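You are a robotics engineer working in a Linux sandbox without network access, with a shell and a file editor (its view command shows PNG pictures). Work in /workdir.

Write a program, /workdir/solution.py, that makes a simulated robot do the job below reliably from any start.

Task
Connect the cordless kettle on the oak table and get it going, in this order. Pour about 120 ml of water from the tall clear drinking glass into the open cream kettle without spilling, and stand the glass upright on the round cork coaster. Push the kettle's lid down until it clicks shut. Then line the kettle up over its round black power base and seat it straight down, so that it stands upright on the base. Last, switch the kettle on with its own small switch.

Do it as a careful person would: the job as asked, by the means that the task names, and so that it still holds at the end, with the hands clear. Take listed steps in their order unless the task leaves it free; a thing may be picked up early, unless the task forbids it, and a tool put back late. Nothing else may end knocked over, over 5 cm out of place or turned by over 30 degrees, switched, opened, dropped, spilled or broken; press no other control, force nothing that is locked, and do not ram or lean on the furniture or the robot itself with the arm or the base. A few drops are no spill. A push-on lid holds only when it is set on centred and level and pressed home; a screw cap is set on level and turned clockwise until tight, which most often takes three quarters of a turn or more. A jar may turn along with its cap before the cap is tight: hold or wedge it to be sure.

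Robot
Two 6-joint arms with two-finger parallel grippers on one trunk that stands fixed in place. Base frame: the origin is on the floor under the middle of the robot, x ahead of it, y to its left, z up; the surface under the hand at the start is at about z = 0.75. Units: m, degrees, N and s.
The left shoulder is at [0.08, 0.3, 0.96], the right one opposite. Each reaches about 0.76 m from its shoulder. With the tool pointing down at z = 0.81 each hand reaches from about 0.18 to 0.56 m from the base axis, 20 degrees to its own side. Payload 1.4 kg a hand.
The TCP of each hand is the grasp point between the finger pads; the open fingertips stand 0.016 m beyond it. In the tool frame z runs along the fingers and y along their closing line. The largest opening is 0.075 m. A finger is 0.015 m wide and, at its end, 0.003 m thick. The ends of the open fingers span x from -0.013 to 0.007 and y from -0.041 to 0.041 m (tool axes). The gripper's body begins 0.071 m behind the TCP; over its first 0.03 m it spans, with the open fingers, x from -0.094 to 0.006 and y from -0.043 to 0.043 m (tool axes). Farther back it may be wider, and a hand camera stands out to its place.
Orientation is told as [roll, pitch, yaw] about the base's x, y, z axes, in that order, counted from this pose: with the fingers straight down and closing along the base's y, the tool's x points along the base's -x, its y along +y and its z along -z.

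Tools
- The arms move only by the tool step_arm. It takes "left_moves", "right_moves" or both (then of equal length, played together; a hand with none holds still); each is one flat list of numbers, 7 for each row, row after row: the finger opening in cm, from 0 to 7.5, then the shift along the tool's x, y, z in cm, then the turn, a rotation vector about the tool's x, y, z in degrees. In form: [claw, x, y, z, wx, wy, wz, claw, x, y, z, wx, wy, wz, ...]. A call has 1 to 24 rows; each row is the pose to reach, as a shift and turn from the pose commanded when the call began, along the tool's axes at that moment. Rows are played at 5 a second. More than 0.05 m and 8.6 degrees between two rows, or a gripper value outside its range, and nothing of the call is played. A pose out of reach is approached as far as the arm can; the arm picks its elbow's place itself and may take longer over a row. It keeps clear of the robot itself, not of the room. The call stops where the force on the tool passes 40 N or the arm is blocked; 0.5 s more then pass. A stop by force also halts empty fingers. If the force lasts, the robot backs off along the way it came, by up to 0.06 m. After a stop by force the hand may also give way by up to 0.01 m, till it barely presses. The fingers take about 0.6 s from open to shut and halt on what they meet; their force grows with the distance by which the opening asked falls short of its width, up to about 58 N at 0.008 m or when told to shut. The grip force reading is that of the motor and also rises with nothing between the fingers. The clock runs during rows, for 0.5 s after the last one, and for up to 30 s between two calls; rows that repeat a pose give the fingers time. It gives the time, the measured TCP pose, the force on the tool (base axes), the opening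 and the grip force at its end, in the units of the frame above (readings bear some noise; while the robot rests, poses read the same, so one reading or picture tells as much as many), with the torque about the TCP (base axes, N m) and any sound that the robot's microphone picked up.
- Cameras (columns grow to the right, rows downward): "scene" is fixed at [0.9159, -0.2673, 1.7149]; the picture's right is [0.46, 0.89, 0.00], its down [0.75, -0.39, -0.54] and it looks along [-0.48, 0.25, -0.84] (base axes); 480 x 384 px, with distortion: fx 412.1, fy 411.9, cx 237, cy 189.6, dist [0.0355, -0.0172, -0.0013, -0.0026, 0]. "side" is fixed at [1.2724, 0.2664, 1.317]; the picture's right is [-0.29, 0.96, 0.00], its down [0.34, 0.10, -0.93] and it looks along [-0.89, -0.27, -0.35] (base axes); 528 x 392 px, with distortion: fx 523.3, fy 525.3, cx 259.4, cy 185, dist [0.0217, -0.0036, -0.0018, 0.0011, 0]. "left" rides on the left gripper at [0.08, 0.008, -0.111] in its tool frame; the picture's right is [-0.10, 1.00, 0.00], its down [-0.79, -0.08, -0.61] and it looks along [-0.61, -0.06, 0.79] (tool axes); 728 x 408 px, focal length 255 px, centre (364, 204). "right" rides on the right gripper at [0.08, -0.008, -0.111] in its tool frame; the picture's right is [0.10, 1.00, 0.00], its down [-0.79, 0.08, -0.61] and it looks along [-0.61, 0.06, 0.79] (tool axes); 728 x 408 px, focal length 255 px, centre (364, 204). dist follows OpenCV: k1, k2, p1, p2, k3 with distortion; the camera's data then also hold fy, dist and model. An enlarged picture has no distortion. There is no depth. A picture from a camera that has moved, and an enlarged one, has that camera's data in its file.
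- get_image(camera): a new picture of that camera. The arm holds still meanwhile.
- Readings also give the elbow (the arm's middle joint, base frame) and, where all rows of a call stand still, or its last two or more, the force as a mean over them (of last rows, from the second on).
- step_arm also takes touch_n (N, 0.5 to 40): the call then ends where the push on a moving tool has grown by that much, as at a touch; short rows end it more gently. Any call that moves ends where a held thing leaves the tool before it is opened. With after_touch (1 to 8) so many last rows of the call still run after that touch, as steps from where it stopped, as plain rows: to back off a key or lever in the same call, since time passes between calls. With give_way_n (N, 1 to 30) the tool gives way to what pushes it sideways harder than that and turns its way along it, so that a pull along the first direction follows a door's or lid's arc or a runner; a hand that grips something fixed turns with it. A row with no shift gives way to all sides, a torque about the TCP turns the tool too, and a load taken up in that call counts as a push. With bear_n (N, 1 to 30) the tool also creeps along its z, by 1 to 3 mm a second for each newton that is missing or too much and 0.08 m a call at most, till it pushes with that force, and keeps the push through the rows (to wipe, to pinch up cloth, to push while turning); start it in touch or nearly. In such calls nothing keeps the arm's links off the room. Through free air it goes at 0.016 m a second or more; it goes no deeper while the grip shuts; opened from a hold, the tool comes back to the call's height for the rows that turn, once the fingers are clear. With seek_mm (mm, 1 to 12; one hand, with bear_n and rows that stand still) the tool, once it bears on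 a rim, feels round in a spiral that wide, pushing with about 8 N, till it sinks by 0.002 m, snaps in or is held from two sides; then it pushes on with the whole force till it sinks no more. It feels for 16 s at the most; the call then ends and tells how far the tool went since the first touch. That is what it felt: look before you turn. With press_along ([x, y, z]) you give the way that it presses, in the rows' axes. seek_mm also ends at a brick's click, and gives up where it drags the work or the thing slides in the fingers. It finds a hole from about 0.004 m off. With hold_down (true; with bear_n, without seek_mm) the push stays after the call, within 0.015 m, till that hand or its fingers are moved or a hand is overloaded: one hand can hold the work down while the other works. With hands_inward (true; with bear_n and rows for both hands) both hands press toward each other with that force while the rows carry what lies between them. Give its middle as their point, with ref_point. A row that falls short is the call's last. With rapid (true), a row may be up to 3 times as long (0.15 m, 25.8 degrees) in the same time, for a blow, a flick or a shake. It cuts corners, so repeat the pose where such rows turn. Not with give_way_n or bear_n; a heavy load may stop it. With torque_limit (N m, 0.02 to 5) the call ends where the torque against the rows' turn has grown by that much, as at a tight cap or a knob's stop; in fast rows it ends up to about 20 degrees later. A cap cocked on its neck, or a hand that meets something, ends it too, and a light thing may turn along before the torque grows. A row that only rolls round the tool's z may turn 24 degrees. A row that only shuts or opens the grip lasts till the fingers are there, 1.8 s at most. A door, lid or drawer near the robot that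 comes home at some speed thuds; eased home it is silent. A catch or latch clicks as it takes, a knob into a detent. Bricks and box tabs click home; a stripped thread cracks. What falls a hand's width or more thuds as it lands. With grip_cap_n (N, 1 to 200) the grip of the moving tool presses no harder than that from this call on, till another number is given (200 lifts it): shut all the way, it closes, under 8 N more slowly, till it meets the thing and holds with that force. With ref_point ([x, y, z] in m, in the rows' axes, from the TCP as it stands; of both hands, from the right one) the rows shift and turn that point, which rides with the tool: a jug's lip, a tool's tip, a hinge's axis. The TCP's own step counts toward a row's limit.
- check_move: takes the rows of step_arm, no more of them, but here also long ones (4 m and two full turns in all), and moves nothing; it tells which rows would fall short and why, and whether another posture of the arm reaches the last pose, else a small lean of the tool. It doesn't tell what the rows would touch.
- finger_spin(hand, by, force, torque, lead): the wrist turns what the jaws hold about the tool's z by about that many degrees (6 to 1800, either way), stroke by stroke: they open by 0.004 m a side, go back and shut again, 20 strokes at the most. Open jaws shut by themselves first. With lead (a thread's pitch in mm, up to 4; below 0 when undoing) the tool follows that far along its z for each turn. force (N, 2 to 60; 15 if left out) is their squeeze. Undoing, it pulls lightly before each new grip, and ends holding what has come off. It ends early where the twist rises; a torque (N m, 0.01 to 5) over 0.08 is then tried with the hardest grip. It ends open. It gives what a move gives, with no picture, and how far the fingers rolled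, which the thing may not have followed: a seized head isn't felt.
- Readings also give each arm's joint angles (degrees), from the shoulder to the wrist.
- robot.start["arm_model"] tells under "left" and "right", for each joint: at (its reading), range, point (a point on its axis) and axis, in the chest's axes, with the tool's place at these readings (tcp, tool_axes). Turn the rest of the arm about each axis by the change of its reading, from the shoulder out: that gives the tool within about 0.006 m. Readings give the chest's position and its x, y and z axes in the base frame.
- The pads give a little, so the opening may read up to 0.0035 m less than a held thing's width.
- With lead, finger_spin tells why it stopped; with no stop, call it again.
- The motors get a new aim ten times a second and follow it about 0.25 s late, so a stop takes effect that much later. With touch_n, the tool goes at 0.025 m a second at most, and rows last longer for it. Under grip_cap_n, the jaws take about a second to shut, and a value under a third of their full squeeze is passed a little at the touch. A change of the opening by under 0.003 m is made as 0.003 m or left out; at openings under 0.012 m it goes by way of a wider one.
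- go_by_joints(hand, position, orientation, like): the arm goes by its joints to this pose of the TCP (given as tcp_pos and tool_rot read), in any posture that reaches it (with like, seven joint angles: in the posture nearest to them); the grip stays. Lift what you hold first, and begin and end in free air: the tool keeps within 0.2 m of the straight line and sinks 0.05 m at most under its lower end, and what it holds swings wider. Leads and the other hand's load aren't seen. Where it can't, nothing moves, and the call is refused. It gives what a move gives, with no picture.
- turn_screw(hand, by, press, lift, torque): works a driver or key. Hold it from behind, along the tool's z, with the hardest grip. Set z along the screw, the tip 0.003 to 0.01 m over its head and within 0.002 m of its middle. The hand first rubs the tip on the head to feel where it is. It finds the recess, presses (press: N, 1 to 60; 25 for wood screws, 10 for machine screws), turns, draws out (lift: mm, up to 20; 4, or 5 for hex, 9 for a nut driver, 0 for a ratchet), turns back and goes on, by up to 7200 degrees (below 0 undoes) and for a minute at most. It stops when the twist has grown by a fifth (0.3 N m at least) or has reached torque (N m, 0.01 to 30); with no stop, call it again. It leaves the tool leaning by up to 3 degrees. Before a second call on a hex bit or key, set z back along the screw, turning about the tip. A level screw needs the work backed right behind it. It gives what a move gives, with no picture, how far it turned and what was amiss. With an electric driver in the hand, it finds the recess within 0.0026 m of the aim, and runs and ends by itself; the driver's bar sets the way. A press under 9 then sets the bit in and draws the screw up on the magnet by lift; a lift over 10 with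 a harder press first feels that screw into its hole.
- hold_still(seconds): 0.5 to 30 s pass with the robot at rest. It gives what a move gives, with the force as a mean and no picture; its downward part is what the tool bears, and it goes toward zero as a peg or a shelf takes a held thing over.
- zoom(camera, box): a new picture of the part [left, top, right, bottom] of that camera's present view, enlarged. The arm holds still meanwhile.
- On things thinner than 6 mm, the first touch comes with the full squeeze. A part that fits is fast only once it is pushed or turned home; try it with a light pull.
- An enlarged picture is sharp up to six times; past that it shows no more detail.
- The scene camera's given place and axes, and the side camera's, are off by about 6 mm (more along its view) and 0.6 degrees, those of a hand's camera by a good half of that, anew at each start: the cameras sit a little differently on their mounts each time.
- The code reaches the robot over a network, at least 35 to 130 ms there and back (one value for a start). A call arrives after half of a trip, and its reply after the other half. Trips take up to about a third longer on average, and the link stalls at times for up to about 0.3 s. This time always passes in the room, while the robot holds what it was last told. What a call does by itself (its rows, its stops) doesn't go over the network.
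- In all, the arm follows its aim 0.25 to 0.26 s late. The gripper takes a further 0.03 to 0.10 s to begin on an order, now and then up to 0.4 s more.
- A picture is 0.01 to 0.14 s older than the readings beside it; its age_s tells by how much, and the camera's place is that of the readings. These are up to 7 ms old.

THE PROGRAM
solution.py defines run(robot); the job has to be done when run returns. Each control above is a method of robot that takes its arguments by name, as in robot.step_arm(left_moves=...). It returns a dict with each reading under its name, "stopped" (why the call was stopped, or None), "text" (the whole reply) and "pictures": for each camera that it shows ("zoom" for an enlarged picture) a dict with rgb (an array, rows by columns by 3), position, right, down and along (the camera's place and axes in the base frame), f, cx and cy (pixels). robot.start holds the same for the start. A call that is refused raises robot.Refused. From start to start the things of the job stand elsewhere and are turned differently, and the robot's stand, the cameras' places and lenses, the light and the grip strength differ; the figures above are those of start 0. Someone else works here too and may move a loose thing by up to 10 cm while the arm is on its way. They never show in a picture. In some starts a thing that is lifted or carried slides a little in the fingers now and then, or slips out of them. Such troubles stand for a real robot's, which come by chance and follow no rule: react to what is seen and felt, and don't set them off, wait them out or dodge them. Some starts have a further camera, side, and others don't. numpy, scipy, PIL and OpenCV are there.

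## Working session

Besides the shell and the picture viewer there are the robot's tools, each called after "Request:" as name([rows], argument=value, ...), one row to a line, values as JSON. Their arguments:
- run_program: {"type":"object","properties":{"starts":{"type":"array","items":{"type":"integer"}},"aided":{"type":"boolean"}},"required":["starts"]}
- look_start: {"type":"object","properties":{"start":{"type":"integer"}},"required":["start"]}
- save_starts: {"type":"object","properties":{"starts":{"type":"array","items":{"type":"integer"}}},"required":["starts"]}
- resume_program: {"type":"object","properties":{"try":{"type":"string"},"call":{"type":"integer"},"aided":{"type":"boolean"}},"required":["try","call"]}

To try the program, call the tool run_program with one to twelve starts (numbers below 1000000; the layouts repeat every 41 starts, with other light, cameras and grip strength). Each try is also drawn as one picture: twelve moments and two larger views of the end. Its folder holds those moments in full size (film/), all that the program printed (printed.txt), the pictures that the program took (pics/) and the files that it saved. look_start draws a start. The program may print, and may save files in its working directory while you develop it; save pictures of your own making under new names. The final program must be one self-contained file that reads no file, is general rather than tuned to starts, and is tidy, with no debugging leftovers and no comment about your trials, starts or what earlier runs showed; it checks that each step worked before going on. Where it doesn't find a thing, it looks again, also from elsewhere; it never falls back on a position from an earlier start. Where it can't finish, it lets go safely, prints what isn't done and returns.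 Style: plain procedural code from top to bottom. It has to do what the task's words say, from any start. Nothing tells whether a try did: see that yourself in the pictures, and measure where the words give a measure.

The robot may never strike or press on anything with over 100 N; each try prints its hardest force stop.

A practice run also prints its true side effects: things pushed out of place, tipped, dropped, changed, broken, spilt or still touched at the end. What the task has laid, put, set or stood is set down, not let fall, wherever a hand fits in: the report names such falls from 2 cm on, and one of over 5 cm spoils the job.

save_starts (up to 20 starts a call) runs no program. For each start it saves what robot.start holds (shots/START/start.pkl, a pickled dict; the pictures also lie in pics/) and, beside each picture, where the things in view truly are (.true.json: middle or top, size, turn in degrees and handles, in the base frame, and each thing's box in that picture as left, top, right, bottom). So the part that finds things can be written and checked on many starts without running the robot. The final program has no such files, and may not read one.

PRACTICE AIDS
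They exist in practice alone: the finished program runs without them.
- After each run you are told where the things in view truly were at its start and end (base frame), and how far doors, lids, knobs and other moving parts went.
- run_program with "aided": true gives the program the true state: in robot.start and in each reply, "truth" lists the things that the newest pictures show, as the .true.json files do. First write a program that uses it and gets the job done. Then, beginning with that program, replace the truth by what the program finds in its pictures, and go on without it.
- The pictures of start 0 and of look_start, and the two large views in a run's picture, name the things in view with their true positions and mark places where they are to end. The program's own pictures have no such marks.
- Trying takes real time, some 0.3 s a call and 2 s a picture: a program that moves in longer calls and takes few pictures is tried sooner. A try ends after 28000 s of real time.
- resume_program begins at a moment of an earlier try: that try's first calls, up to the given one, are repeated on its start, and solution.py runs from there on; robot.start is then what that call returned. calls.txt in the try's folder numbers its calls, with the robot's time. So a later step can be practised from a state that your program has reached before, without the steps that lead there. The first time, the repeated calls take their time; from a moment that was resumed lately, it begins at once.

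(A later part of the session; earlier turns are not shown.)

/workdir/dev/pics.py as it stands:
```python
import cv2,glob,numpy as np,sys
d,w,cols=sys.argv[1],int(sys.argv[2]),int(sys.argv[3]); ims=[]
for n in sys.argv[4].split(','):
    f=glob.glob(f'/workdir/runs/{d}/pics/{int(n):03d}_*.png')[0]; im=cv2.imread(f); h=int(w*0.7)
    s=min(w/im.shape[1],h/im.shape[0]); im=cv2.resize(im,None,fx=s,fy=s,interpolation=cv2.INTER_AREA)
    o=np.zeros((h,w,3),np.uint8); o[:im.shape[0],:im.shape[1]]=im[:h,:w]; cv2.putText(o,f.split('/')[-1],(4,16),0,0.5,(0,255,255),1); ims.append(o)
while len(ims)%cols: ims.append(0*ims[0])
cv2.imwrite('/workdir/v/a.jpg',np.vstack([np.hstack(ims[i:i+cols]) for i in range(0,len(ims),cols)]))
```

View /workdir/v/a.jpg

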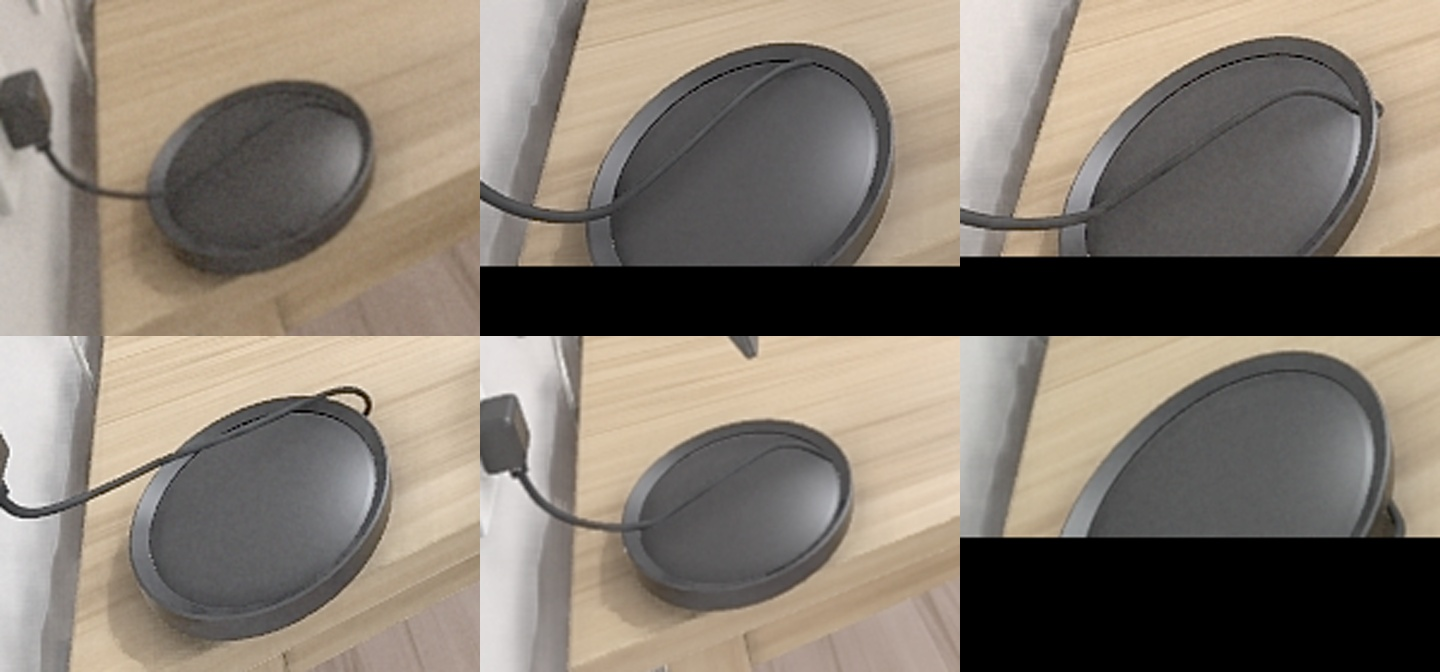

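Request:
run_program(starts=[224036,430672,261062,68460,252299,359106,626008,462955,251752,312094,21775,99004], aided=false)

```text
start 224036: the program ran to its end; ended at 248 s after 204 calls; force stops 0; side effects: none; picture: runs/058_start224036/film.png
truly, at the start (base frame, m): tall glass middle [0.391, -0.31, 0.838], turned -79.0 degrees; kettle middle [0.459, -0.045, 0.848], turned 60.0 degrees; coaster middle [0.554, -0.331, 0.753], turned -178.0 degrees; kettle lid middle [0.469, -0.026, 1.006], turned to 81.8 degrees (shut 0.0, open 82.0); kettle base top [0.538, 0.299, 0.767], turned -146.0 degrees; kettle switch middle [0.554, -0.072, 0.772], turned to 0.0 degrees (shut 0.0, open 14.0); kettle base cord middle [0.442, 0.33, 0.789]; kettle plug middle [0.42, 0.458, 0.89], turned 0.0 degrees; kettle base middle [0.538, 0.299, 0.761], turned -146.0 degrees; water jug middle [0.45, -0.65, 0.855], turned 120.0 degrees; sugar bowl lid middle [0.43, -0.41, 0.826], turned 90.0 degrees; sugar bowl middle [0.43, -0.41, 0.782], turned 90.0 degrees; iron plug middle [0.67, 0.458, 0.89], turned 0.0 degrees; spray bottle middle [0.42, -0.86, 0.885], turned 70.0 degrees; dial middle [0.6, -0.73, 0.798], turned to 0.0 degrees (shut 0.0, open 355.0); kitchen timer middle [0.6, -0.73, 0.767], turned 90.0 degrees
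truly, at the end (base frame, m): tall glass middle [0.551, -0.334, 0.844], turned -66.0 degrees; kettle middle [0.52, 0.273, 0.864], turned -124.0 degrees; coaster middle [0.554, -0.331, 0.753], turned -178.0 degrees; kettle lid middle [0.537, 0.296, 0.965], turned to -0.0 degrees (shut 0.0, open 82.0); kettle base top [0.538, 0.299, 0.767], turned -146.0 degrees; kettle switch middle [0.428, 0.307, 0.779], turned to 13.9 degrees (shut 0.0, open 14.0); kettle plug middle [0.42, 0.458, 0.89], turned 0.0 degrees; sugar bowl lid middle [0.43, -0.41, 0.826], turned 90.0 degrees; kettle base cord middle [0.443, 0.332, 0.787]; sugar bowl middle [0.43, -0.41, 0.782], turned 90.0 degrees; kettle base middle [0.538, 0.299, 0.761], turned -146.0 degrees
truly, parts that move: kettle lid turns from 0 (shut) to 82 (open) degrees: 81.8 at the start, -0 to 81.8 on the way, -0 at the end; kettle switch turns from 0 (shut) to 14 (open) degrees: 0 at the start, 0 to 13.9 on the way, 13.9 at the end; dial turns from 0 (shut) to 355 (open) degrees: 0 at the start, 0 to 0 on the way, 0 at the end; iron heat dial turns from 0 (shut) to 270 (open) degrees: 0 at the start, 0 to 0 on the way, 0 at the end
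Poured about 116 ml.
All steps are done.

start 430672: the program ran to its end; ended at 310 s after 270 calls; force stops 0; side effects: glass tipped; spilled 150 ml or g; something was spilt; picture: runs/058_start430672/film.png
truly, at the start (base frame, m): tall glass middle [0.486, -0.117, 0.838], turned -151.0 degrees; kettle middle [0.523, 0.041, 0.848], turned 172.0 degrees; coaster middle [0.581, -0.295, 0.753], turned -94.0 degrees; kettle lid middle [0.501, 0.043, 1.006], turned to 81.8 degrees (shut 0.0, open 82.0); kettle base top [0.545, 0.313, 0.767], turned 65.0 degrees; kettle switch middle [0.512, 0.14, 0.772], turned to 0.0 degrees (shut 0.0, open 14.0); sugar bowl lid middle [0.43, -0.31, 0.826], turned 90.0 degrees; sugar bowl middle [0.43, -0.31, 0.782], turned 90.0 degrees; kettle base middle [0.545, 0.313, 0.761], turned 65.0 degrees; kettle base cord middle [0.468, 0.498, 0.773]; kettle plug middle [0.42, 0.558, 0.89], turned 0.0 degrees; water jug middle [0.45, -0.55, 0.855], turned 120.0 degrees; upholstery button middle [0.675, -0.34, 0.758], turned 90.0 degrees; upholstery button middle [0.67, -0.45, 0.758], turned 90.0 degrees; upholstery button middle [0.72, -0.4, 0.758], turned 90.0 degrees; iron plug middle [0.67, 0.558, 0.89], turned 0.0 degrees
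truly, at the end (base frame, m): tall glass middle [0.521, -0.115, 0.78], turned -76.0 degrees; kettle middle [0.455, 0.073, 0.848], turned 90.0 degrees; coaster middle [0.581, -0.295, 0.753], turned -94.0 degrees; kettle lid middle [0.454, 0.095, 1.006], turned to 82.0 degrees (shut 0.0, open 82.0); kettle base top [0.545, 0.313, 0.767], turned 65.0 degrees; kettle switch middle [0.551, 0.098, 0.772], turned to 0.0 degrees (shut 0.0, open 14.0); sugar bowl lid middle [0.43, -0.31, 0.826], turned 90.0 degrees; sugar bowl middle [0.43, -0.31, 0.782], turned 90.0 degrees; kettle plug middle [0.42, 0.558, 0.89], turned 0.0 degrees; water jug middle [0.45, -0.55, 0.855], turned 120.0 degrees; kettle base cord middle [0.468, 0.498, 0.773]; kettle base middle [0.545, 0.313, 0.761], turned 65.0 degrees
truly, parts that move: kettle lid turns from 0 (shut) to 82 (open) degrees: 81.8 at the start, 81.8 to 82 on the way, 82 at the end; kettle switch turns from 0 (shut) to 14 (open) degrees: 0 at the start, 0 to 0 on the way, 0 at the end; dial turns from 0 (shut) to 355 (open) degrees: 0 at the start, 0 to 0 on the way, 0 at the end; iron heat dial turns from 0 (shut) to 270 (open) degrees: 0 at the start, 0 to 0 on the way, 0 at the end; spray bottle trigger turns from 0 (shut) to 20 (open) degrees: -0 at the start, -0 to -0 on the way, -0 at the end
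Trouble with pouring the water into the kettle: the glass has slid down in the fingers.
The water's level does not show clearly; it is judged from the pictures and from what was expected.
The water's level does not show clearly; it is judged from the pictures and from what was expected.
Trouble with pouring the water into the kettle: there is no room to pour.
Trouble with clearing the hands: the right arm stopped: stopped in row 12 (right hand): the held thing left the tool; the commanded pose is now the measured one.
Trouble with pouring the water into the kettle: not found: glass.
Trouble with pouring the water into the kettle: not found: glass.
Trouble with pouring the water into the kettle: not found: glass.
Trouble with pouring the water into the kettle: not found: glass.
Trouble with pouring the water into the kettle: not found: glass.
Not done: pouring the water into the kettle; standing the glass on the coaster; shutting the lid; seating the kettle on its base; switching the kettle on.

start 261062: the program ran to its end; ended at 261 s after 214 calls; force stops 0; side effects: none; picture: runs/058_start261062/film.png
truly, at the start (base frame, m): tall glass middle [0.422, -0.278, 0.838], turned 69.0 degrees; kettle middle [0.494, -0.008, 0.848], turned -159.0 degrees; coaster middle [0.611, -0.333, 0.753], turned -83.0 degrees; kettle lid middle [0.474, -0.017, 1.006], turned to 81.8 degrees (shut 0.0, open 82.0); kettle base top [0.458, 0.318, 0.767], turned -162.0 degrees; kettle switch middle [0.437, 0.073, 0.772], turned to 0.0 degrees (shut 0.0, open 14.0); kettle base cord middle [0.382, 0.352, 0.786]; kettle base middle [0.458, 0.318, 0.761], turned -162.0 degrees; kettle plug middle [0.42, 0.458, 0.89], turned 0.0 degrees; sugar bowl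 lid middle [0.43, -0.41, 0.826], turned 90.0 degrees; sugar bowl middle [0.43, -0.41, 0.782], turned 90.0 degrees; water jug middle [0.45, -0.65, 0.855], turned 120.0 degrees; iron plug middle [0.67, 0.458, 0.89], turned 0.0 degrees; spray bottle middle [0.42, -0.86, 0.885], turned 70.0 degrees; upholstery button middle [0.675, -0.44, 0.758], turned 90.0 degrees; upholstery button middle [0.67, -0.55, 0.758], turned 90.0 degrees
truly, at the end (base frame, m): tall glass middle [0.608, -0.334, 0.844], turned 76.0 degrees; kettle middle [0.445, 0.294, 0.864], turned -124.0 degrees; coaster middle [0.611, -0.333, 0.753], turned -83.0 degrees; kettle lid middle [0.461, 0.317, 0.965], turned to -0.0 degrees (shut 0.0, open 82.0); kettle base top [0.458, 0.318, 0.767], turned -162.0 degrees; kettle switch middle [0.353, 0.329, 0.779], turned to 13.9 degrees (shut 0.0, open 14.0); kettle plug middle [0.42, 0.458, 0.89], turned 0.0 degrees; kettle base cord middle [0.383, 0.353, 0.784]; sugar bowl lid middle [0.43, -0.41, 0.826], turned 90.0 degrees; sugar bowl middle [0.43, -0.41, 0.782], turned 90.0 degrees; kettle base middle [0.458, 0.318, 0.761], turned -162.0 degrees
truly, parts that move: kettle lid turns from 0 (shut) to 82 (open) degrees: 81.8 at the start, -0 to 81.9 on the way, -0 at the end; kettle switch turns from 0 (shut) to 14 (open) degrees: 0 at the start, 0 to 13.9 on the way, 13.9 at the end; iron heat dial turns from 0 (shut) to 270 (open) degrees: 0 at the start, 0 to 0 on the way, 0 at the end
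Poured about 116 ml.
All steps are done.

start 68460: the program ran to its end; ended at 275 s after 226 calls; force stops 0; side effects: none; picture: runs/058_start68460/film.png
truly, at the start (base frame, m): tall glass middle [0.502, -0.3, 0.838], turned -126.0 degrees; kettle middle [0.522, -0.076, 0.848], turned 95.0 degrees; coaster middle [0.712, -0.152, 0.753], turned 8.0 degrees; kettle lid middle [0.52, -0.054, 1.006], turned to 81.8 degrees (shut 0.0, open 82.0); kettle base top [0.531, 0.311, 0.767], turned -103.0 degrees; kettle switch middle [0.616, -0.043, 0.772], turned to 0.0 degrees (shut 0.0, open 14.0); kettle base cord middle [0.531, 0.335, 0.793]; kettle base middle [0.531, 0.311, 0.761], turned -103.0 degrees; kettle plug middle [0.52, 0.458, 0.89], turned 0.0 degrees; water jug middle [0.55, -0.65, 0.855], turned 120.0 degrees; sugar bowl lid middle [0.53, -0.41, 0.826], turned 90.0 degrees; sugar bowl middle [0.53, -0.41, 0.782], turned 90.0 degrees; spray bottle middle [0.52, -0.86, 0.885], turned 70.0 degrees; iron plug middle [0.77, 0.458, 0.89], turned 0.0 degrees
truly, at the end (base frame, m): tall glass middle [0.706, -0.149, 0.844], turned -85.0 degrees; kettle middle [0.508, 0.284, 0.868], turned -126.0 degrees; coaster middle [0.712, -0.152, 0.753], turned 8.0 degrees; kettle lid middle [0.516, 0.304, 0.97], turned to -0.0 degrees (shut 0.0, open 82.0); kettle base top [0.531, 0.314, 0.767], turned -103.0 degrees; kettle switch middle [0.425, 0.324, 0.776], turned to 14.0 degrees (shut 0.0, open 14.0); kettle plug middle [0.52, 0.458, 0.89], turned 0.0 degrees; sugar bowl lid middle [0.53, -0.41, 0.826], turned 90.0 degrees; kettle base cord middle [0.53, 0.34, 0.783]; kettle base middle [0.531, 0.314, 0.761], turned -103.0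 degrees; sugar bowl middle [0.53, -0.41, 0.782], turned 90.0 degrees
truly, parts that move: kettle lid turns from 0 (shut) to 82 (open) degrees: 81.8 at the start, -0 to 81.9 on the way, -0 at the end; kettle switch turns from 0 (shut) to 14 (open) degrees: 0 at the start, 0 to 14 on the way, 14 at the end; iron heat dial turns from 0 (shut) to 270 (open) degrees: 0 at the start, 0 to 0 on the way, 0 at the end
Poured about 120 ml.
All steps are done.

start 252299: the program ran to its end; ended at 248 s after 205 calls; force stops 0; side effects: none; picture: runs/058_start252299/film.png
truly, at the start (base frame, m): tall glass middle [0.441, -0.289, 0.838], turned 143.0 degrees; kettle middle [0.452, -0.068, 0.848], turned 109.0 degrees; coaster middle [0.58, -0.305, 0.753], turned 3.0 degrees; kettle lid middle [0.444, -0.048, 1.006], turned to 81.8 degrees (shut 0.0, open 82.0); kettle base top [0.484, 0.281, 0.767], turned 17.0 degrees; kettle switch middle [0.535, -0.014, 0.772], turned to 0.0 degrees (shut 0.0, open 14.0); kettle base middle [0.484, 0.281, 0.761], turned 17.0 degrees; kettle plug middle [0.42, 0.458, 0.89], turned 0.0 degrees; sugar bowl lid middle [0.43, -0.41, 0.826], turned 90.0 degrees; kettle base cord middle [0.481, 0.42, 0.774]; sugar bowl middle [0.43, -0.41, 0.782], turned 90.0 degrees; iron plug middle [0.67, 0.458, 0.89], turned 0.0 degrees; water jug middle [0.45, -0.65, 0.855], turned 120.0 degrees; upholstery button middle [0.675, -0.44, 0.758], turned 90.0 degrees
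truly, at the end (base frame, m): tall glass middle [0.581, -0.308, 0.844], turned 156.0 degrees; kettle middle [0.465, 0.256, 0.864], turned -124.0 degrees; coaster middle [0.58, -0.305, 0.753], turned 3.0 degrees; kettle lid middle [0.481, 0.279, 0.965], turned to -0.0 degrees (shut 0.0, open 82.0); kettle base top [0.484, 0.281, 0.767], turned 17.0 degrees; kettle switch middle [0.373, 0.29, 0.779], turned to 14.0 degrees (shut 0.0, open 14.0); kettle plug middle [0.42, 0.458, 0.89], turned 0.0 degrees; sugar bowl lid middle [0.43, -0.41, 0.826], turned 90.0 degrees; sugar bowl middle [0.43, -0.41, 0.782], turned 90.0 degrees; kettle base middle [0.484, 0.281, 0.761], turned 17.0 degrees; kettle base cord middle [0.481, 0.42, 0.774]
truly, parts that move: kettle lid turns from 0 (shut) to 82 (open) degrees: 81.8 at the start, -0 to 81.9 on the way, -0 at the end; kettle switch turns from 0 (shut) to 14 (open) degrees: 0 at the start, 0 to 14 on the way, 14 at the end; iron heat dial turns from 0 (shut) to 270 (open) degrees: 0 at the start, 0 to 0 on the way, 0 at the end
Poured about 120 ml.
All steps are done.

start 359106: the program ran to its end; ended at 278 s after 216 calls; force stops 0; side effects: none; picture: runs/058_start359106/film.png
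truly, at the start (base frame, m): tall glass middle [0.366, -0.236, 0.838], turned -99.0 degrees; kettle middle [0.493, -0.021, 0.848], turned 84.0 degrees; coaster middle [0.515, -0.25, 0.753], turned 179.0 degrees; kettle lid middle [0.495, 0.001, 1.006], turned to 81.8 degrees (shut 0.0, open 82.0); kettle base top [0.503, 0.34, 0.767], turned -170.0 degrees; kettle switch middle [0.592, -0.007, 0.772], turned to 0.0 degrees (shut 0.0, open 14.0); sugar bowl lid middle [0.38, -0.36, 0.826], turned 90.0 degrees; kettle base cord middle [0.381, 0.393, 0.782]; sugar bowl middle [0.38, -0.36, 0.782], turned 90.0 degrees; kettle base middle [0.503, 0.34, 0.761], turned -170.0 degrees; upholstery button middle [0.625, -0.39, 0.758], turned 90.0 degrees; kettle plug middle [0.37, 0.508, 0.89], turned 0.0 degrees; upholstery button middle [0.67, -0.45, 0.758], turned 90.0 degrees; upholstery button middle [0.62, -0.5, 0.758], turned 90.0 degrees; iron plug middle [0.62, 0.508, 0.89], turned 0.0 degrees; armrest cover middle [0.77, -0.166, 0.765], its own corners [[0.894, -0.323, 0.765], [0.893, -0.029, 0.765], [0.666, -0.019, 0.769], [0.666, -0.311, 0.766]], 100% lying open
truly, at the end (base frame, m): tall glass middle [0.515, -0.248, 0.844], turned -55.0 degrees; kettle middle [0.484, 0.316, 0.864], turned -119.0 degrees; coaster middle [0.515, -0.25, 0.753], turned 179.0 degrees; kettle lid middle [0.498, 0.34, 0.965], turned to -0.0 degrees (shut 0.0, open 82.0); kettle base top [0.503, 0.34, 0.767], turned -170.0 degrees; kettle switch middle [0.389, 0.341, 0.779], turned to 14.0 degrees (shut 0.0, open 14.0); kettle plug middle [0.37, 0.508, 0.89], turned 0.0 degrees; sugar bowl lid middle [0.38, -0.36, 0.826], turned 90.0 degrees; sugar bowl middle [0.38, -0.36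, 0.782], turned 90.0 degrees; kettle base cord middle [0.381, 0.393, 0.782]; kettle base middle [0.503, 0.34, 0.761], turned -170.0 degrees; water jug middle [0.4, -0.6, 0.855], turned 120.0 degrees
truly, parts that move: kettle lid turns from 0 (shut) to 82 (open) degrees: 81.8 at the start, -0 to 81.9 on the way, -0 at the end; kettle switch turns from 0 (shut) to 14 (open) degrees: 0 at the start, 0 to 14 on the way, 14 at the end; iron heat dial turns from 0 (shut) to 270 (open) degrees: 0 at the start, 0 to 0 on the way, 0 at the end
Poured about 118 ml.
All steps are done.

start 626008: the program ran to its end; ended at 320 s after 263 calls; force stops 0; side effects: none; picture: runs/058_start626008/film.png
truly, at the start (base frame, m): tall glass middle [0.48, -0.31, 0.838], turned -99.0 degrees; kettle middle [0.52, -0.075, 0.848], turned -82.0 degrees; coaster middle [0.71, -0.348, 0.753], turned 79.0 degrees; kettle lid middle [0.523, -0.097, 1.006], turned to 81.8 degrees (shut 0.0, open 82.0); kettle base top [0.531, 0.311, 0.767], turned -105.0 degrees; kettle switch middle [0.427, -0.113, 0.772], turned to 0.0 degrees (shut 0.0, open 14.0); kettle base cord middle [0.53, 0.334, 0.793]; kettle base middle [0.531, 0.311, 0.761], turned -105.0 degrees; kettle plug middle [0.52, 0.458, 0.89], turned 0.0 degrees; water jug middle [0.55, -0.65, 0.855], turned 120.0 degrees; sugar bowl lid middle [0.53, -0.41, 0.826], turned 90.0 degrees; sugar bowl middle [0.53, -0.41, 0.782], turned 90.0 degrees; spray bottle middle [0.52, -0.86, 0.885], turned 70.0 degrees; iron plug middle [0.77, 0.458, 0.89], turned 0.0 degrees
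truly, at the end (base frame, m): tall glass middle [0.706, -0.346, 0.844], turned -148.0 degrees; kettle middle [0.506, 0.293, 0.868], turned -127.0 degrees; coaster middle [0.71, -0.348, 0.753], turned 79.0 degrees; kettle lid middle [0.514, 0.313, 0.97], turned to -0.0 degrees (shut 0.0, open 82.0); kettle base top [0.531, 0.316, 0.767], turned -105.0 degrees; kettle switch middle [0.423, 0.334, 0.776], turned to 14.0 degrees (shut 0.0, open 14.0); kettle plug middle [0.52, 0.458, 0.89], turned 0.0 degrees; sugar bowl lid middle [0.53, -0.41, 0.826], turned 90.0 degrees; kettle base cord middle [0.528, 0.342, 0.783]; kettle base middle [0.531, 0.316, 0.761], turned -105.0 degrees; sugar bowl middle [0.53, -0.41, 0.782], turned 90.0 degrees
truly, parts that move: kettle lid turns from 0 (shut) to 82 (open) degrees: 81.8 at the start, -0 to 82 on the way, -0 at the end; kettle switch turns from 0 (shut) to 14 (open) degrees: 0 at the start, 0 to 14 on the way, 14 at the end; iron heat dial turns from 0 (shut) to 270 (open) degrees: 0 at the start, 0 to 0 on the way, 0 at the end
Poured about 119 ml.
All steps are done.

start 462955: the program ran to its end; ended at 225 s after 180 calls; force stops 0; side effects: none; picture: runs/058_start462955/film.png
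truly, at the start (base frame, m): tall glass middle [0.326, -0.129, 0.838], turned 83.0 degrees; kettle middle [0.493, -0.027, 0.848], turned 86.0 degrees; coaster middle [0.578, -0.206, 0.753], turned -91.0 degrees; kettle lid middle [0.494, -0.005, 1.006], turned to 81.8 degrees (shut 0.0, open 82.0); kettle base top [0.453, 0.382, 0.767], turned 154.0 degrees; kettle switch middle [0.591, -0.009, 0.772], turned to 0.0 degrees (shut 0.0, open 14.0); sugar bowl lid middle [0.38, -0.31, 0.826], turned 90.0 degrees; sugar bowl middle [0.38, -0.31, 0.782], turned 90.0 degrees; kettle base middle [0.453, 0.382, 0.761], turned 154.0 degrees; kettle base cord middle [0.341, 0.479, 0.774]; kettle plug middle [0.37, 0.558, 0.89], turned 0.0 degrees; water jug middle [0.4, -0.55, 0.855], turned 120.0 degrees; upholstery button middle [0.625, -0.34, 0.758], turned 90.0 degrees; upholstery button middle [0.62, -0.45, 0.758], turned 90.0 degrees; upholstery button middle [0.67, -0.4, 0.758], turned 90.0 degrees; iron plug middle [0.62, 0.558, 0.89], turned 0.0 degrees
truly, at the end (base frame, m): tall glass middle [0.576, -0.212, 0.844], turned 83.0 degrees; kettle middle [0.437, 0.352, 0.864], turned -114.0 degrees; coaster middle [0.578, -0.206, 0.753], turned -91.0 degrees; kettle lid middle [0.448, 0.377, 0.965], turned to -0.0 degrees (shut 0.0, open 82.0); kettle base top [0.453, 0.382, 0.767], turned 154.0 degrees; kettle switch middle [0.34, 0.369, 0.779], turned to 14.0 degrees (shut 0.0, open 14.0); sugar bowl lid middle [0.38, -0.31, 0.826], turned 90.0 degrees; sugar bowl middle [0.38, -0.31, 0.782], turned 90.0 degrees; kettle plug middle [0.37, 0.558, 0.89], turned 0.0 degrees; kettle base cord middle [0.341, 0.479, 0.774]; kettle base middle [0.453, 0.382, 0.761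], turned 154.0 degrees; water jug middle [0.4, -0.55, 0.855], turned 120.0 degrees
truly, parts that move: kettle lid turns from 0 (shut) to 82 (open) degrees: 81.8 at the start, -0 to 81.8 on the way, -0 at the end; kettle switch turns from 0 (shut) to 14 (open) degrees: 0 at the start, 0 to 14 on the way, 14 at the end; dial turns from 0 (shut) to 355 (open) degrees: 0 at the start, 0 to 0 on the way, 0 at the end; iron heat dial turns from 0 (shut) to 270 (open) degrees: 0 at the start, 0 to 0 on the way, 0 at the end
Poured about 118 ml.
All steps are done.

start 251752: the program ran to its end; ended at 254 s after 204 calls; force stops 0; side effects: none; picture: runs/058_start251752/film.png
truly, at the start (base frame, m): tall glass middle [0.391, -0.31, 0.838], turned -80.0 degrees; kettle middle [0.459, -0.045, 0.848], turned 60.0 degrees; coaster middle [0.554, -0.331, 0.753], turned -178.0 degrees; kettle lid middle [0.469, -0.026, 1.006], turned to 81.8 degrees (shut 0.0, open 82.0); kettle base top [0.538, 0.299, 0.767], turned -146.0 degrees; kettle switch middle [0.554, -0.072, 0.772], turned to 0.0 degrees (shut 0.0, open 14.0); kettle base cord middle [0.442, 0.33, 0.789]; kettle plug middle [0.42, 0.458, 0.89], turned 0.0 degrees; kettle base middle [0.538, 0.299, 0.761], turned -146.0 degrees; water jug middle [0.45, -0.65, 0.855], turned 120.0 degrees; sugar bowl lid middle [0.43, -0.41, 0.826], turned 90.0 degrees; sugar bowl middle [0.43, -0.41, 0.782], turned 90.0 degrees; iron plug middle [0.67, 0.458, 0.89], turned 0.0 degrees; spray bottle middle [0.42, -0.86, 0.885], turned 70.0 degrees; upholstery button middle [0.67, -0.55, 0.758], turned 90.0 degrees; upholstery button middle [0.675, -0.44, 0.758], turned 90.0 degrees
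truly, at the end (base frame, m): tall glass middle [0.55, -0.333, 0.844], turned -58.0 degrees; kettle middle [0.52, 0.274, 0.864], turned -124.0 degrees; coaster middle [0.554, -0.331, 0.753], turned -178.0 degrees; kettle lid middle [0.537, 0.297, 0.965], turned to -0.0 degrees (shut 0.0, open 82.0); kettle base top [0.538, 0.299, 0.767], turned -146.0 degrees; kettle switch middle [0.428, 0.309, 0.779], turned to 13.9 degrees (shut 0.0, open 14.0); kettle plug middle [0.42, 0.458, 0.89], turned 0.0 degrees; sugar bowl lid middle [0.43, -0.41, 0.826], turned 90.0 degrees; kettle base cord middle [0.443, 0.332, 0.786]; sugar bowl middle [0.43, -0.41, 0.782], turned 90.0 degrees; kettle base middle [0.538, 0.299, 0.761], turned -146.0 degrees
truly, parts that move: kettle lid turns from 0 (shut) to 82 (open) degrees: 81.8 at the start, -0 to 81.8 on the way, -0 at the end; kettle switch turns from 0 (shut) to 14 (open) degrees: 0 at the start, 0 to 13.9 on the way, 13.9 at the end; iron heat dial turns from 0 (shut) to 270 (open) degrees: 0 at the start, 0 to 0 on the way, 0 at the end
Poured about 130 ml.
All steps are done.

start 312094: the program ran to its end; ended at 275 s after 221 calls; force stops 0; side effects: none; picture: runs/058_start312094/film.png
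truly, at the start (base frame, m): tall glass middle [0.36, -0.29, 0.838], turned 146.0 degrees; kettle middle [0.509, -0.036, 0.848], turned 174.0 degrees; coaster middle [0.568, -0.219, 0.753], turned -8.0 degrees; kettle lid middle [0.487, -0.034, 1.006], turned to 81.8 degrees (shut 0.0, open 82.0); kettle base top [0.371, 0.207, 0.767], turned -6.0 degrees; kettle switch middle [0.495, 0.063, 0.772], turned to 0.0 degrees (shut 0.0, open 14.0); kettle base cord middle [0.424, 0.355, 0.783]; sugar bowl lid middle [0.38, -0.41, 0.826], turned 90.0 degrees; kettle plug middle [0.37, 0.458, 0.89], turned 0.0 degrees; sugar bowl middle [0.38, -0.41, 0.782], turned 90.0 degrees; kettle base middle [0.371, 0.207, 0.761], turned -6.0 degrees; iron plug middle [0.62, 0.458, 0.89], turned 0.0 degrees; upholstery button middle [0.625, -0.44, 0.758], turned 90.0 degrees; upholstery button middle [0.62, -0.55, 0.758], turned 90.0 degrees; upholstery button middle [0.67, -0.5, 0.758], turned 90.0 degrees; water jug middle [0.4, -0.65, 0.855], turned 120.0 degrees
truly, at the end (base frame, m): tall glass middle [0.567, -0.218, 0.844], turned -142.0 degrees; kettle middle [0.35, 0.191, 0.864], turned -144.0 degrees; coaster middle [0.568, -0.219, 0.753], turned -8.0 degrees; kettle lid middle [0.373, 0.207, 0.965], turned to -0.0 degrees (shut 0.0, open 82.0); kettle base top [0.371, 0.207, 0.767], turned -6.0 degrees; kettle switch middle [0.275, 0.255, 0.779], turned to 14.0 degrees (shut 0.0, open 14.0); kettle plug middle [0.37, 0.458, 0.89], turned 0.0 degrees; sugar bowl lid middle [0.38, -0.41, 0.826], turned 90.0 degrees; kettle base cord middle [0.425, 0.355, 0.783]; sugar bowl middle [0.38, -0.41, 0.782], turned 90.0 degrees; kettle base middle [0.371, 0.207, 0.761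], turned -6.0 degrees; iron plug middle [0.62, 0.458, 0.89], turned 0.0 degrees
truly, parts that move: kettle lid turns from 0 (shut) to 82 (open) degrees: 81.8 at the start, -0 to 81.9 on the way, -0 at the end; kettle switch turns from 0 (shut) to 14 (open) degrees: 0 at the start, 0 to 14 on the way, 14 at the end; iron heat dial turns from 0 (shut) to 270 (open) degrees: 0 at the start, 0 to 0 on the way, 0 at the end
Poured about 120 ml.
All steps are done.

start 21775: the program ran to its end; ended at 271 s after 224 calls; force stops 0; side effects: none; picture: runs/058_start21775/film.png
truly, at the start (base frame, m): tall glass middle [0.568, -0.156, 0.838], turned 10.0 degrees; kettle middle [0.526, -0.002, 0.848], turned 10.0 degrees; coaster middle [0.668, -0.271, 0.753], turned 95.0 degrees; kettle lid middle [0.547, 0.003, 1.006], turned to 81.8 degrees (shut 0.0, open 82.0); kettle base top [0.491, 0.348, 0.767], turned 58.0 degrees; kettle switch middle [0.566, -0.093, 0.772], turned to 0.0 degrees (shut 0.0, open 14.0); sugar bowl lid middle [0.48, -0.36, 0.826], turned 90.0 degrees; sugar bowl middle [0.48, -0.36, 0.782], turned 90.0 degrees; kettle base middle [0.491, 0.348, 0.761], turned 58.0 degrees; kettle plug middle [0.47, 0.508, 0.89], turned 0.0 degrees; kettle base cord middle [0.448, 0.48, 0.776]; water jug middle [0.5, -0.6, 0.855], turned 120.0 degrees; upholstery button middle [0.725, -0.39, 0.758], turned 90.0 degrees; iron plug middle [0.72, 0.508, 0.89], turned 0.0 degrees
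truly, at the end (base frame, m): tall glass middle [0.665, -0.27, 0.844], turned -40.0 degrees; kettle middle [0.478, 0.326, 0.864], turned -120.0 degrees; coaster middle [0.668, -0.271, 0.753], turned 95.0 degrees; kettle lid middle [0.492, 0.35, 0.965], turned to -0.0 degrees (shut 0.0, open 82.0); kettle base top [0.491, 0.348, 0.767], turned 58.0 degrees; kettle switch middle [0.383, 0.352, 0.779], turned to 14.0 degrees (shut 0.0, open 14.0); kettle plug middle [0.47, 0.508, 0.89], turned 0.0 degrees; sugar bowl lid middle [0.48, -0.36, 0.826], turned 90.0 degrees; sugar bowl middle [0.48, -0.36, 0.782], turned 90.0 degrees; kettle base middle [0.491, 0.348, 0.761], turned 58.0 degrees; kettle base cord middle [0.448, 0.48, 0.776]
truly, parts that move: kettle lid turns from 0 (shut) to 82 (open) degrees: 81.8 at the start, -0 to 81.9 on the way, -0 at the end; kettle switch turns from 0 (shut) to 14 (open) degrees: 0 at the start, 0 to 14 on the way, 14 at the end; iron heat dial turns from 0 (shut) to 270 (open) degrees: 0 at the start, 0 to 0 on the way, 0 at the end
Poured about 115 ml.
All steps are done.

start 99004: the program ran to its end; ended at 283 s after 222 calls; force stops 0; side effects: none; picture: runs/058_start99004/film.png
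truly, at the start (base frame, m): tall glass middle [0.345, -0.15, 0.838], turned 155.0 degrees; kettle middle [0.482, -0.008, 0.848], turned -2.0 degrees; coaster middle [0.522, -0.266, 0.753], turned 147.0 degrees; kettle lid middle [0.504, -0.009, 1.006], turned to 81.8 degrees (shut 0.0, open 82.0); kettle base top [0.381, 0.411, 0.767], turned 66.0 degrees; kettle switch middle [0.502, -0.106, 0.772], turned to 0.0 degrees (shut 0.0, open 14.0); sugar bowl lid middle [0.38, -0.31, 0.826], turned 90.0 degrees; sugar bowl middle [0.38, -0.31, 0.782], turned 90.0 degrees; kettle base middle [0.381, 0.411, 0.761], turned 66.0 degrees; kettle plug middle [0.37, 0.558, 0.89], turned 0.0 degrees; water jug middle [0.4, -0.55, 0.855], turned 120.0 degrees; upholstery button middle [0.625, -0.34, 0.758], turned 90.0 degrees; kettle base cord middle [0.336, 0.535, 0.777]; upholstery button middle [0.62, -0.45, 0.758], turned 90.0 degrees; upholstery button middle [0.67, -0.4, 0.758], turned 90.0 degrees; iron plug middle [0.62, 0.558, 0.89], turned 0.0 degrees
truly, at the end (base frame, m): tall glass middle [0.519, -0.267, 0.844], turned 163.0 degrees; kettle middle [0.37, 0.381, 0.864], turned -104.0 degrees; coaster middle [0.522, -0.266, 0.753], turned 147.0 degrees; kettle lid middle [0.377, 0.408, 0.965], turned to -0.0 degrees (shut 0.0, open 82.0); kettle base top [0.381, 0.411, 0.767], turned 66.0 degrees; kettle switch middle [0.271, 0.382, 0.779], turned to 14.0 degrees (shut 0.0, open 14.0); sugar bowl lid middle [0.38, -0.31, 0.826], turned 90.0 degrees; sugar bowl middle [0.38, -0.31, 0.782], turned 90.0 degrees; kettle plug middle [0.37, 0.558, 0.89], turned 0.0 degrees; kettle base middle [0.381, 0.411, 0.761], turned 66.0 degrees; water jug middle [0.4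, -0.55, 0.855], turned 120.0 degrees; kettle base cord middle [0.336, 0.535, 0.777]
truly, parts that move: kettle lid turns from 0 (shut) to 82 (open) degrees: 81.8 at the start, -0 to 82 on the way, -0 at the end; kettle switch turns from 0 (shut) to 14 (open) degrees: 0 at the start, 0 to 14 on the way, 14 at the end; dial turns from 0 (shut) to 355 (open) degrees: 0 at the start, 0 to 0 on the way, 0 at the end; iron heat dial turns from 0 (shut) to 270 (open) degrees: 0 at the start, 0 to 0 on the way, 0 at the end
Poured about 119 ml.
All steps are done.
```

```bash
cd /workdir; python - <<'E'
import cv2,glob,numpy as np
fs=sorted(glob.glob('/workdir/runs/058_start430672/film/*.png'))
ims=[cv2.resize(cv2.imread(f),(400,320),interpolation=cv2.INTER_AREA) for f in fs]
for i,f in zip(ims,fs): cv2.putText(i,f.split('/')[-1],(4,14),0,0.5,(0,255,255),1)
cv2.imwrite('/workdir/v/a.jpg',np.vstack([np.hstack(ims[i:i+4]) for i in (0,4,8)]))
E
awk '{printf "%s:%s:%s ", $1,$2,substr($4,1,4)} END{print ""}' runs/058_start430672/calls.txt | cut -d' ' -f45-200 | fold -w 220; ls runs/058_start430672/pics | grep png | sed 's/.png//' | tr '\n' ' ' | fold -w 220
```

```text
45:53.0:zoom 46:56.2:step 47:61.5:step 48:63.9:step 49:63.9:get_ 50:65.6:step 51:66.9:step 52:67.0:get_ 53:68.6:step 54:68.7:get_ 55:70.5:step 56:70.5:get_ 57:72.0:step 58:73.5:step 59:76.3:step 60:76.4:get_ 61:79.8:step
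 62:81.0:step 63:81.9:step 64:83.7:step 65:86.1:step 66:88.9:step 67:90.1:step 68:91.3:step 69:91.3:get_ 70:91.5:get_ 71:91.7:zoom 72:91.7:zoom 73:91.8:zoom 74:91.8:zoom 75:91.9:zoom 76:93.9:zoom 77:94.0:zoom 78:94.1:zoo
m 79:94.1:zoom 80:95.7:zoom 81:95.7:zoom 82:95.8:zoom 83:95.8:zoom 84:101.9:step 85:104.3:step 86:104.3:get_ 87:106.0:step 88:107.3:step 89:107.4:get_ 90:109.0:step 91:109.0:get_ 92:110.9:step 93:111.0:get_ 94:112.4:step
 95:114.2:step 96:116.6:step 97:116.7:get_ 98:119.3:step 99:122.4:hold 100:122.4:get_ 101:122.5:zoom 102:122.6:zoom 103:122.6:zoom 104:123.5:zoom 105:123.6:zoom 106:123.7:zoom 107:126.1:step 108:129.2:hold 109:129.2:get_
 110:129.3:zoom 111:129.3:zoom 112:129.4:zoom 113:130.4:zoom 114:130.5:zoom 115:130.6:zoom 116:132.8:step 117:135.9:hold 118:136.0:get_ 119:136.1:zoom 120:136.1:zoom 121:136.2:zoom 122:137.3:zoom 123:137.3:zoom 124:137.4
:zoom 125:140.3:step 126:140.3:get_ 127:140.4:zoom 128:144.2:step 129:147.6:step 130:149.1:hold 131:150.5:step 132:152.1:hold 133:154.6:hold 134:158.6:step 135:161.2:step 136:164.2:hold 137:164.3:get_ 138:164.4:zoom 139:
164.4:zoom 140:164.5:zoom 141:165.7:zoom 142:165.8:zoom 143:165.8:zoom 144:168.4:step 145:171.5:hold 146:171.5:get_ 147:171.6:zoom 148:171.7:zoom 149:171.7:zoom 150:172.9:zoom 151:173.0:zoom 152:173.1:zoom 153:175.3:step
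 154:178.3:hold 155:178.4:get_ 156:178.5:zoom 157:178.5:zoom 158:178.6:zoom 159:179.8:zoom 160:179.8:zoom 161:179.9:zoom 162:182.9:step 163:186.2:step 164:186.9:go_b 165:188.1:step 166:189.2:step 167:191.0:step 168:193.4
:step 169:196.3:step 170:197.5:step 171:198.6:step 172:198.7:get_ 173:198.8:get_ 174:199.0:zoom 175:199.1:zoom 176:199.1:zoom 177:199.3:zoom 178:199.4:zoom 179:206.1:step 180:207.9:step 181:207.9:get_ 182:208.1:get_ 183:
208.3:zoom 184:208.3:zoom 185:208.4:zoom 186:208.5:zoom 187:208.6:zoom 188:216.9:step 189:218.7:step 190:219.9:step 191:221.1:step 192:221.1:get_ 193:221.3:get_ 194:221.4:zoom 195:221.5:zoom 196:221.6:zoom 197:221.6:zoom
 198:221.7:zoom 199:228.9:step 200:230.1:step
000_left 000_right 000_scene 000_side 013_left 014_right 015_zoom 016_zoom 017_zoom 018_zoom 019_zoom 020_zoom 022_zoom 023_zoom 024_zoom 025_zoom 026_zoom 027_zoom 028_zoom 031_left 034_left 036_left 039_left 044_left 0
45_zoom 051_left 052_zoom 057_right 061_right 063_right 065_right 070_right 082_left 083_right 084_zoom 085_zoom 086_zoom 087_zoom 088_zoom 089_zoom 090_zoom 091_zoom 092_zoom 093_zoom 094_zoom 095_zoom 096_zoom 100_righ
t 104_right 106_right 108_right 113_right 117_right 118_zoom 119_zoom 120_zoom 121_zoom 122_zoom 123_zoom 127_right 128_zoom 129_zoom 130_zoom 131_zoom 132_zoom 133_zoom 136_right 138_zoom 139_zoom 140_zoom 141_zoom 142_
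zoom 143_zoom 145_right 146_zoom 159_right 160_zoom 161_zoom 162_zoom 163_zoom 164_zoom 165_zoom 169_right 170_zoom 171_zoom 172_zoom 173_zoom 174_zoom 175_zoom 178_right 179_zoom 180_zoom 181_zoom 182_zoom 183_zoom 184_
zoom 197_left 198_right 199_zoom 200_zoom 201_zoom 202_zoom 203_zoom 207_left 208_right 209_zoom 210_zoom 211_zoom 212_zoom 213_zoom 219_left 220_right 221_zoom 222_zoom 223_zoom 224_zoom 225_zoom 230_left 231_right 232_
zoom 233_zoom 234_zoom 235_zoom 236_zoom 241_left 242_right 243_zoom 245_zoom 246_zoom 247_zoom 248_zoom 251_left 252_right 253_zoom 254_zoom 255_zoom 256_zoom 257_zoom 263_left 264_right 265_zoom 266_zoom 267_zoom 268_z
oom 269_zoom 272_left 273_right 274_zoom 275_zoom 276_zoom 277_zoom 278_zoom 284_left 285_right 286_zoom 287_zoom 288_zoom 289_zoom 290_zoom 293_left 294_right 295_zoom 296_zoom 297_zoom 298_zoom 299_zoom 
```

View /workdir/v/a.jpg

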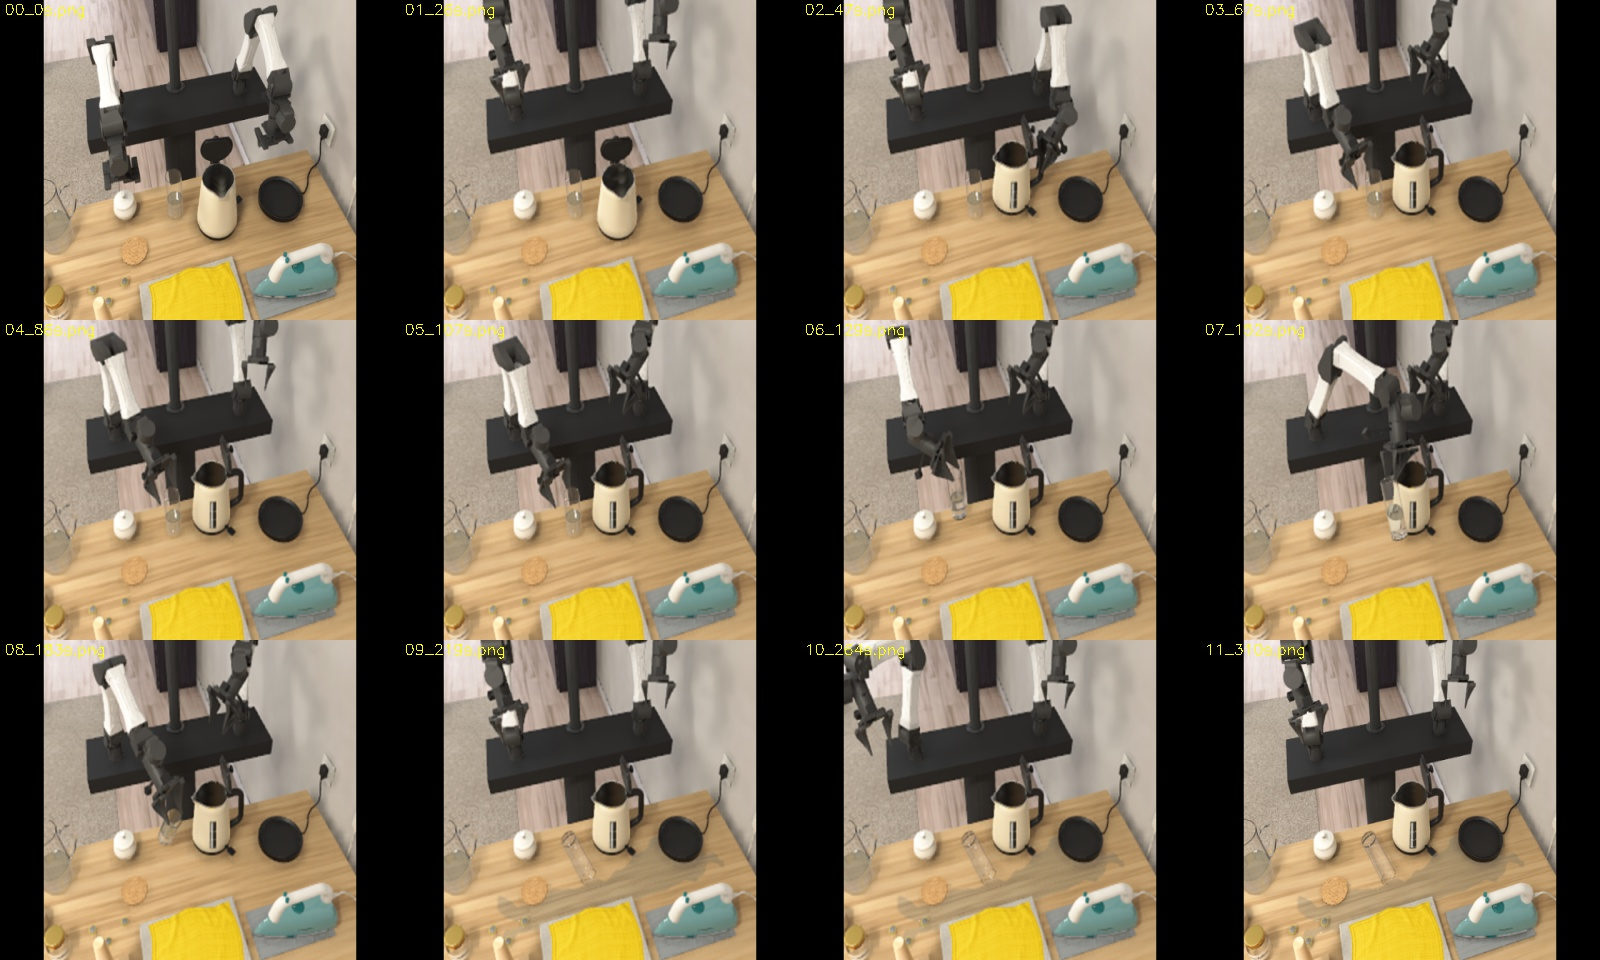

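```bash
cd /workdir; python dev/pics.py 058_start430672 400 4 70,113,117,118,119,127,128,136,145,159,160,161,162,169,178,179
```

```text
(no output)
```

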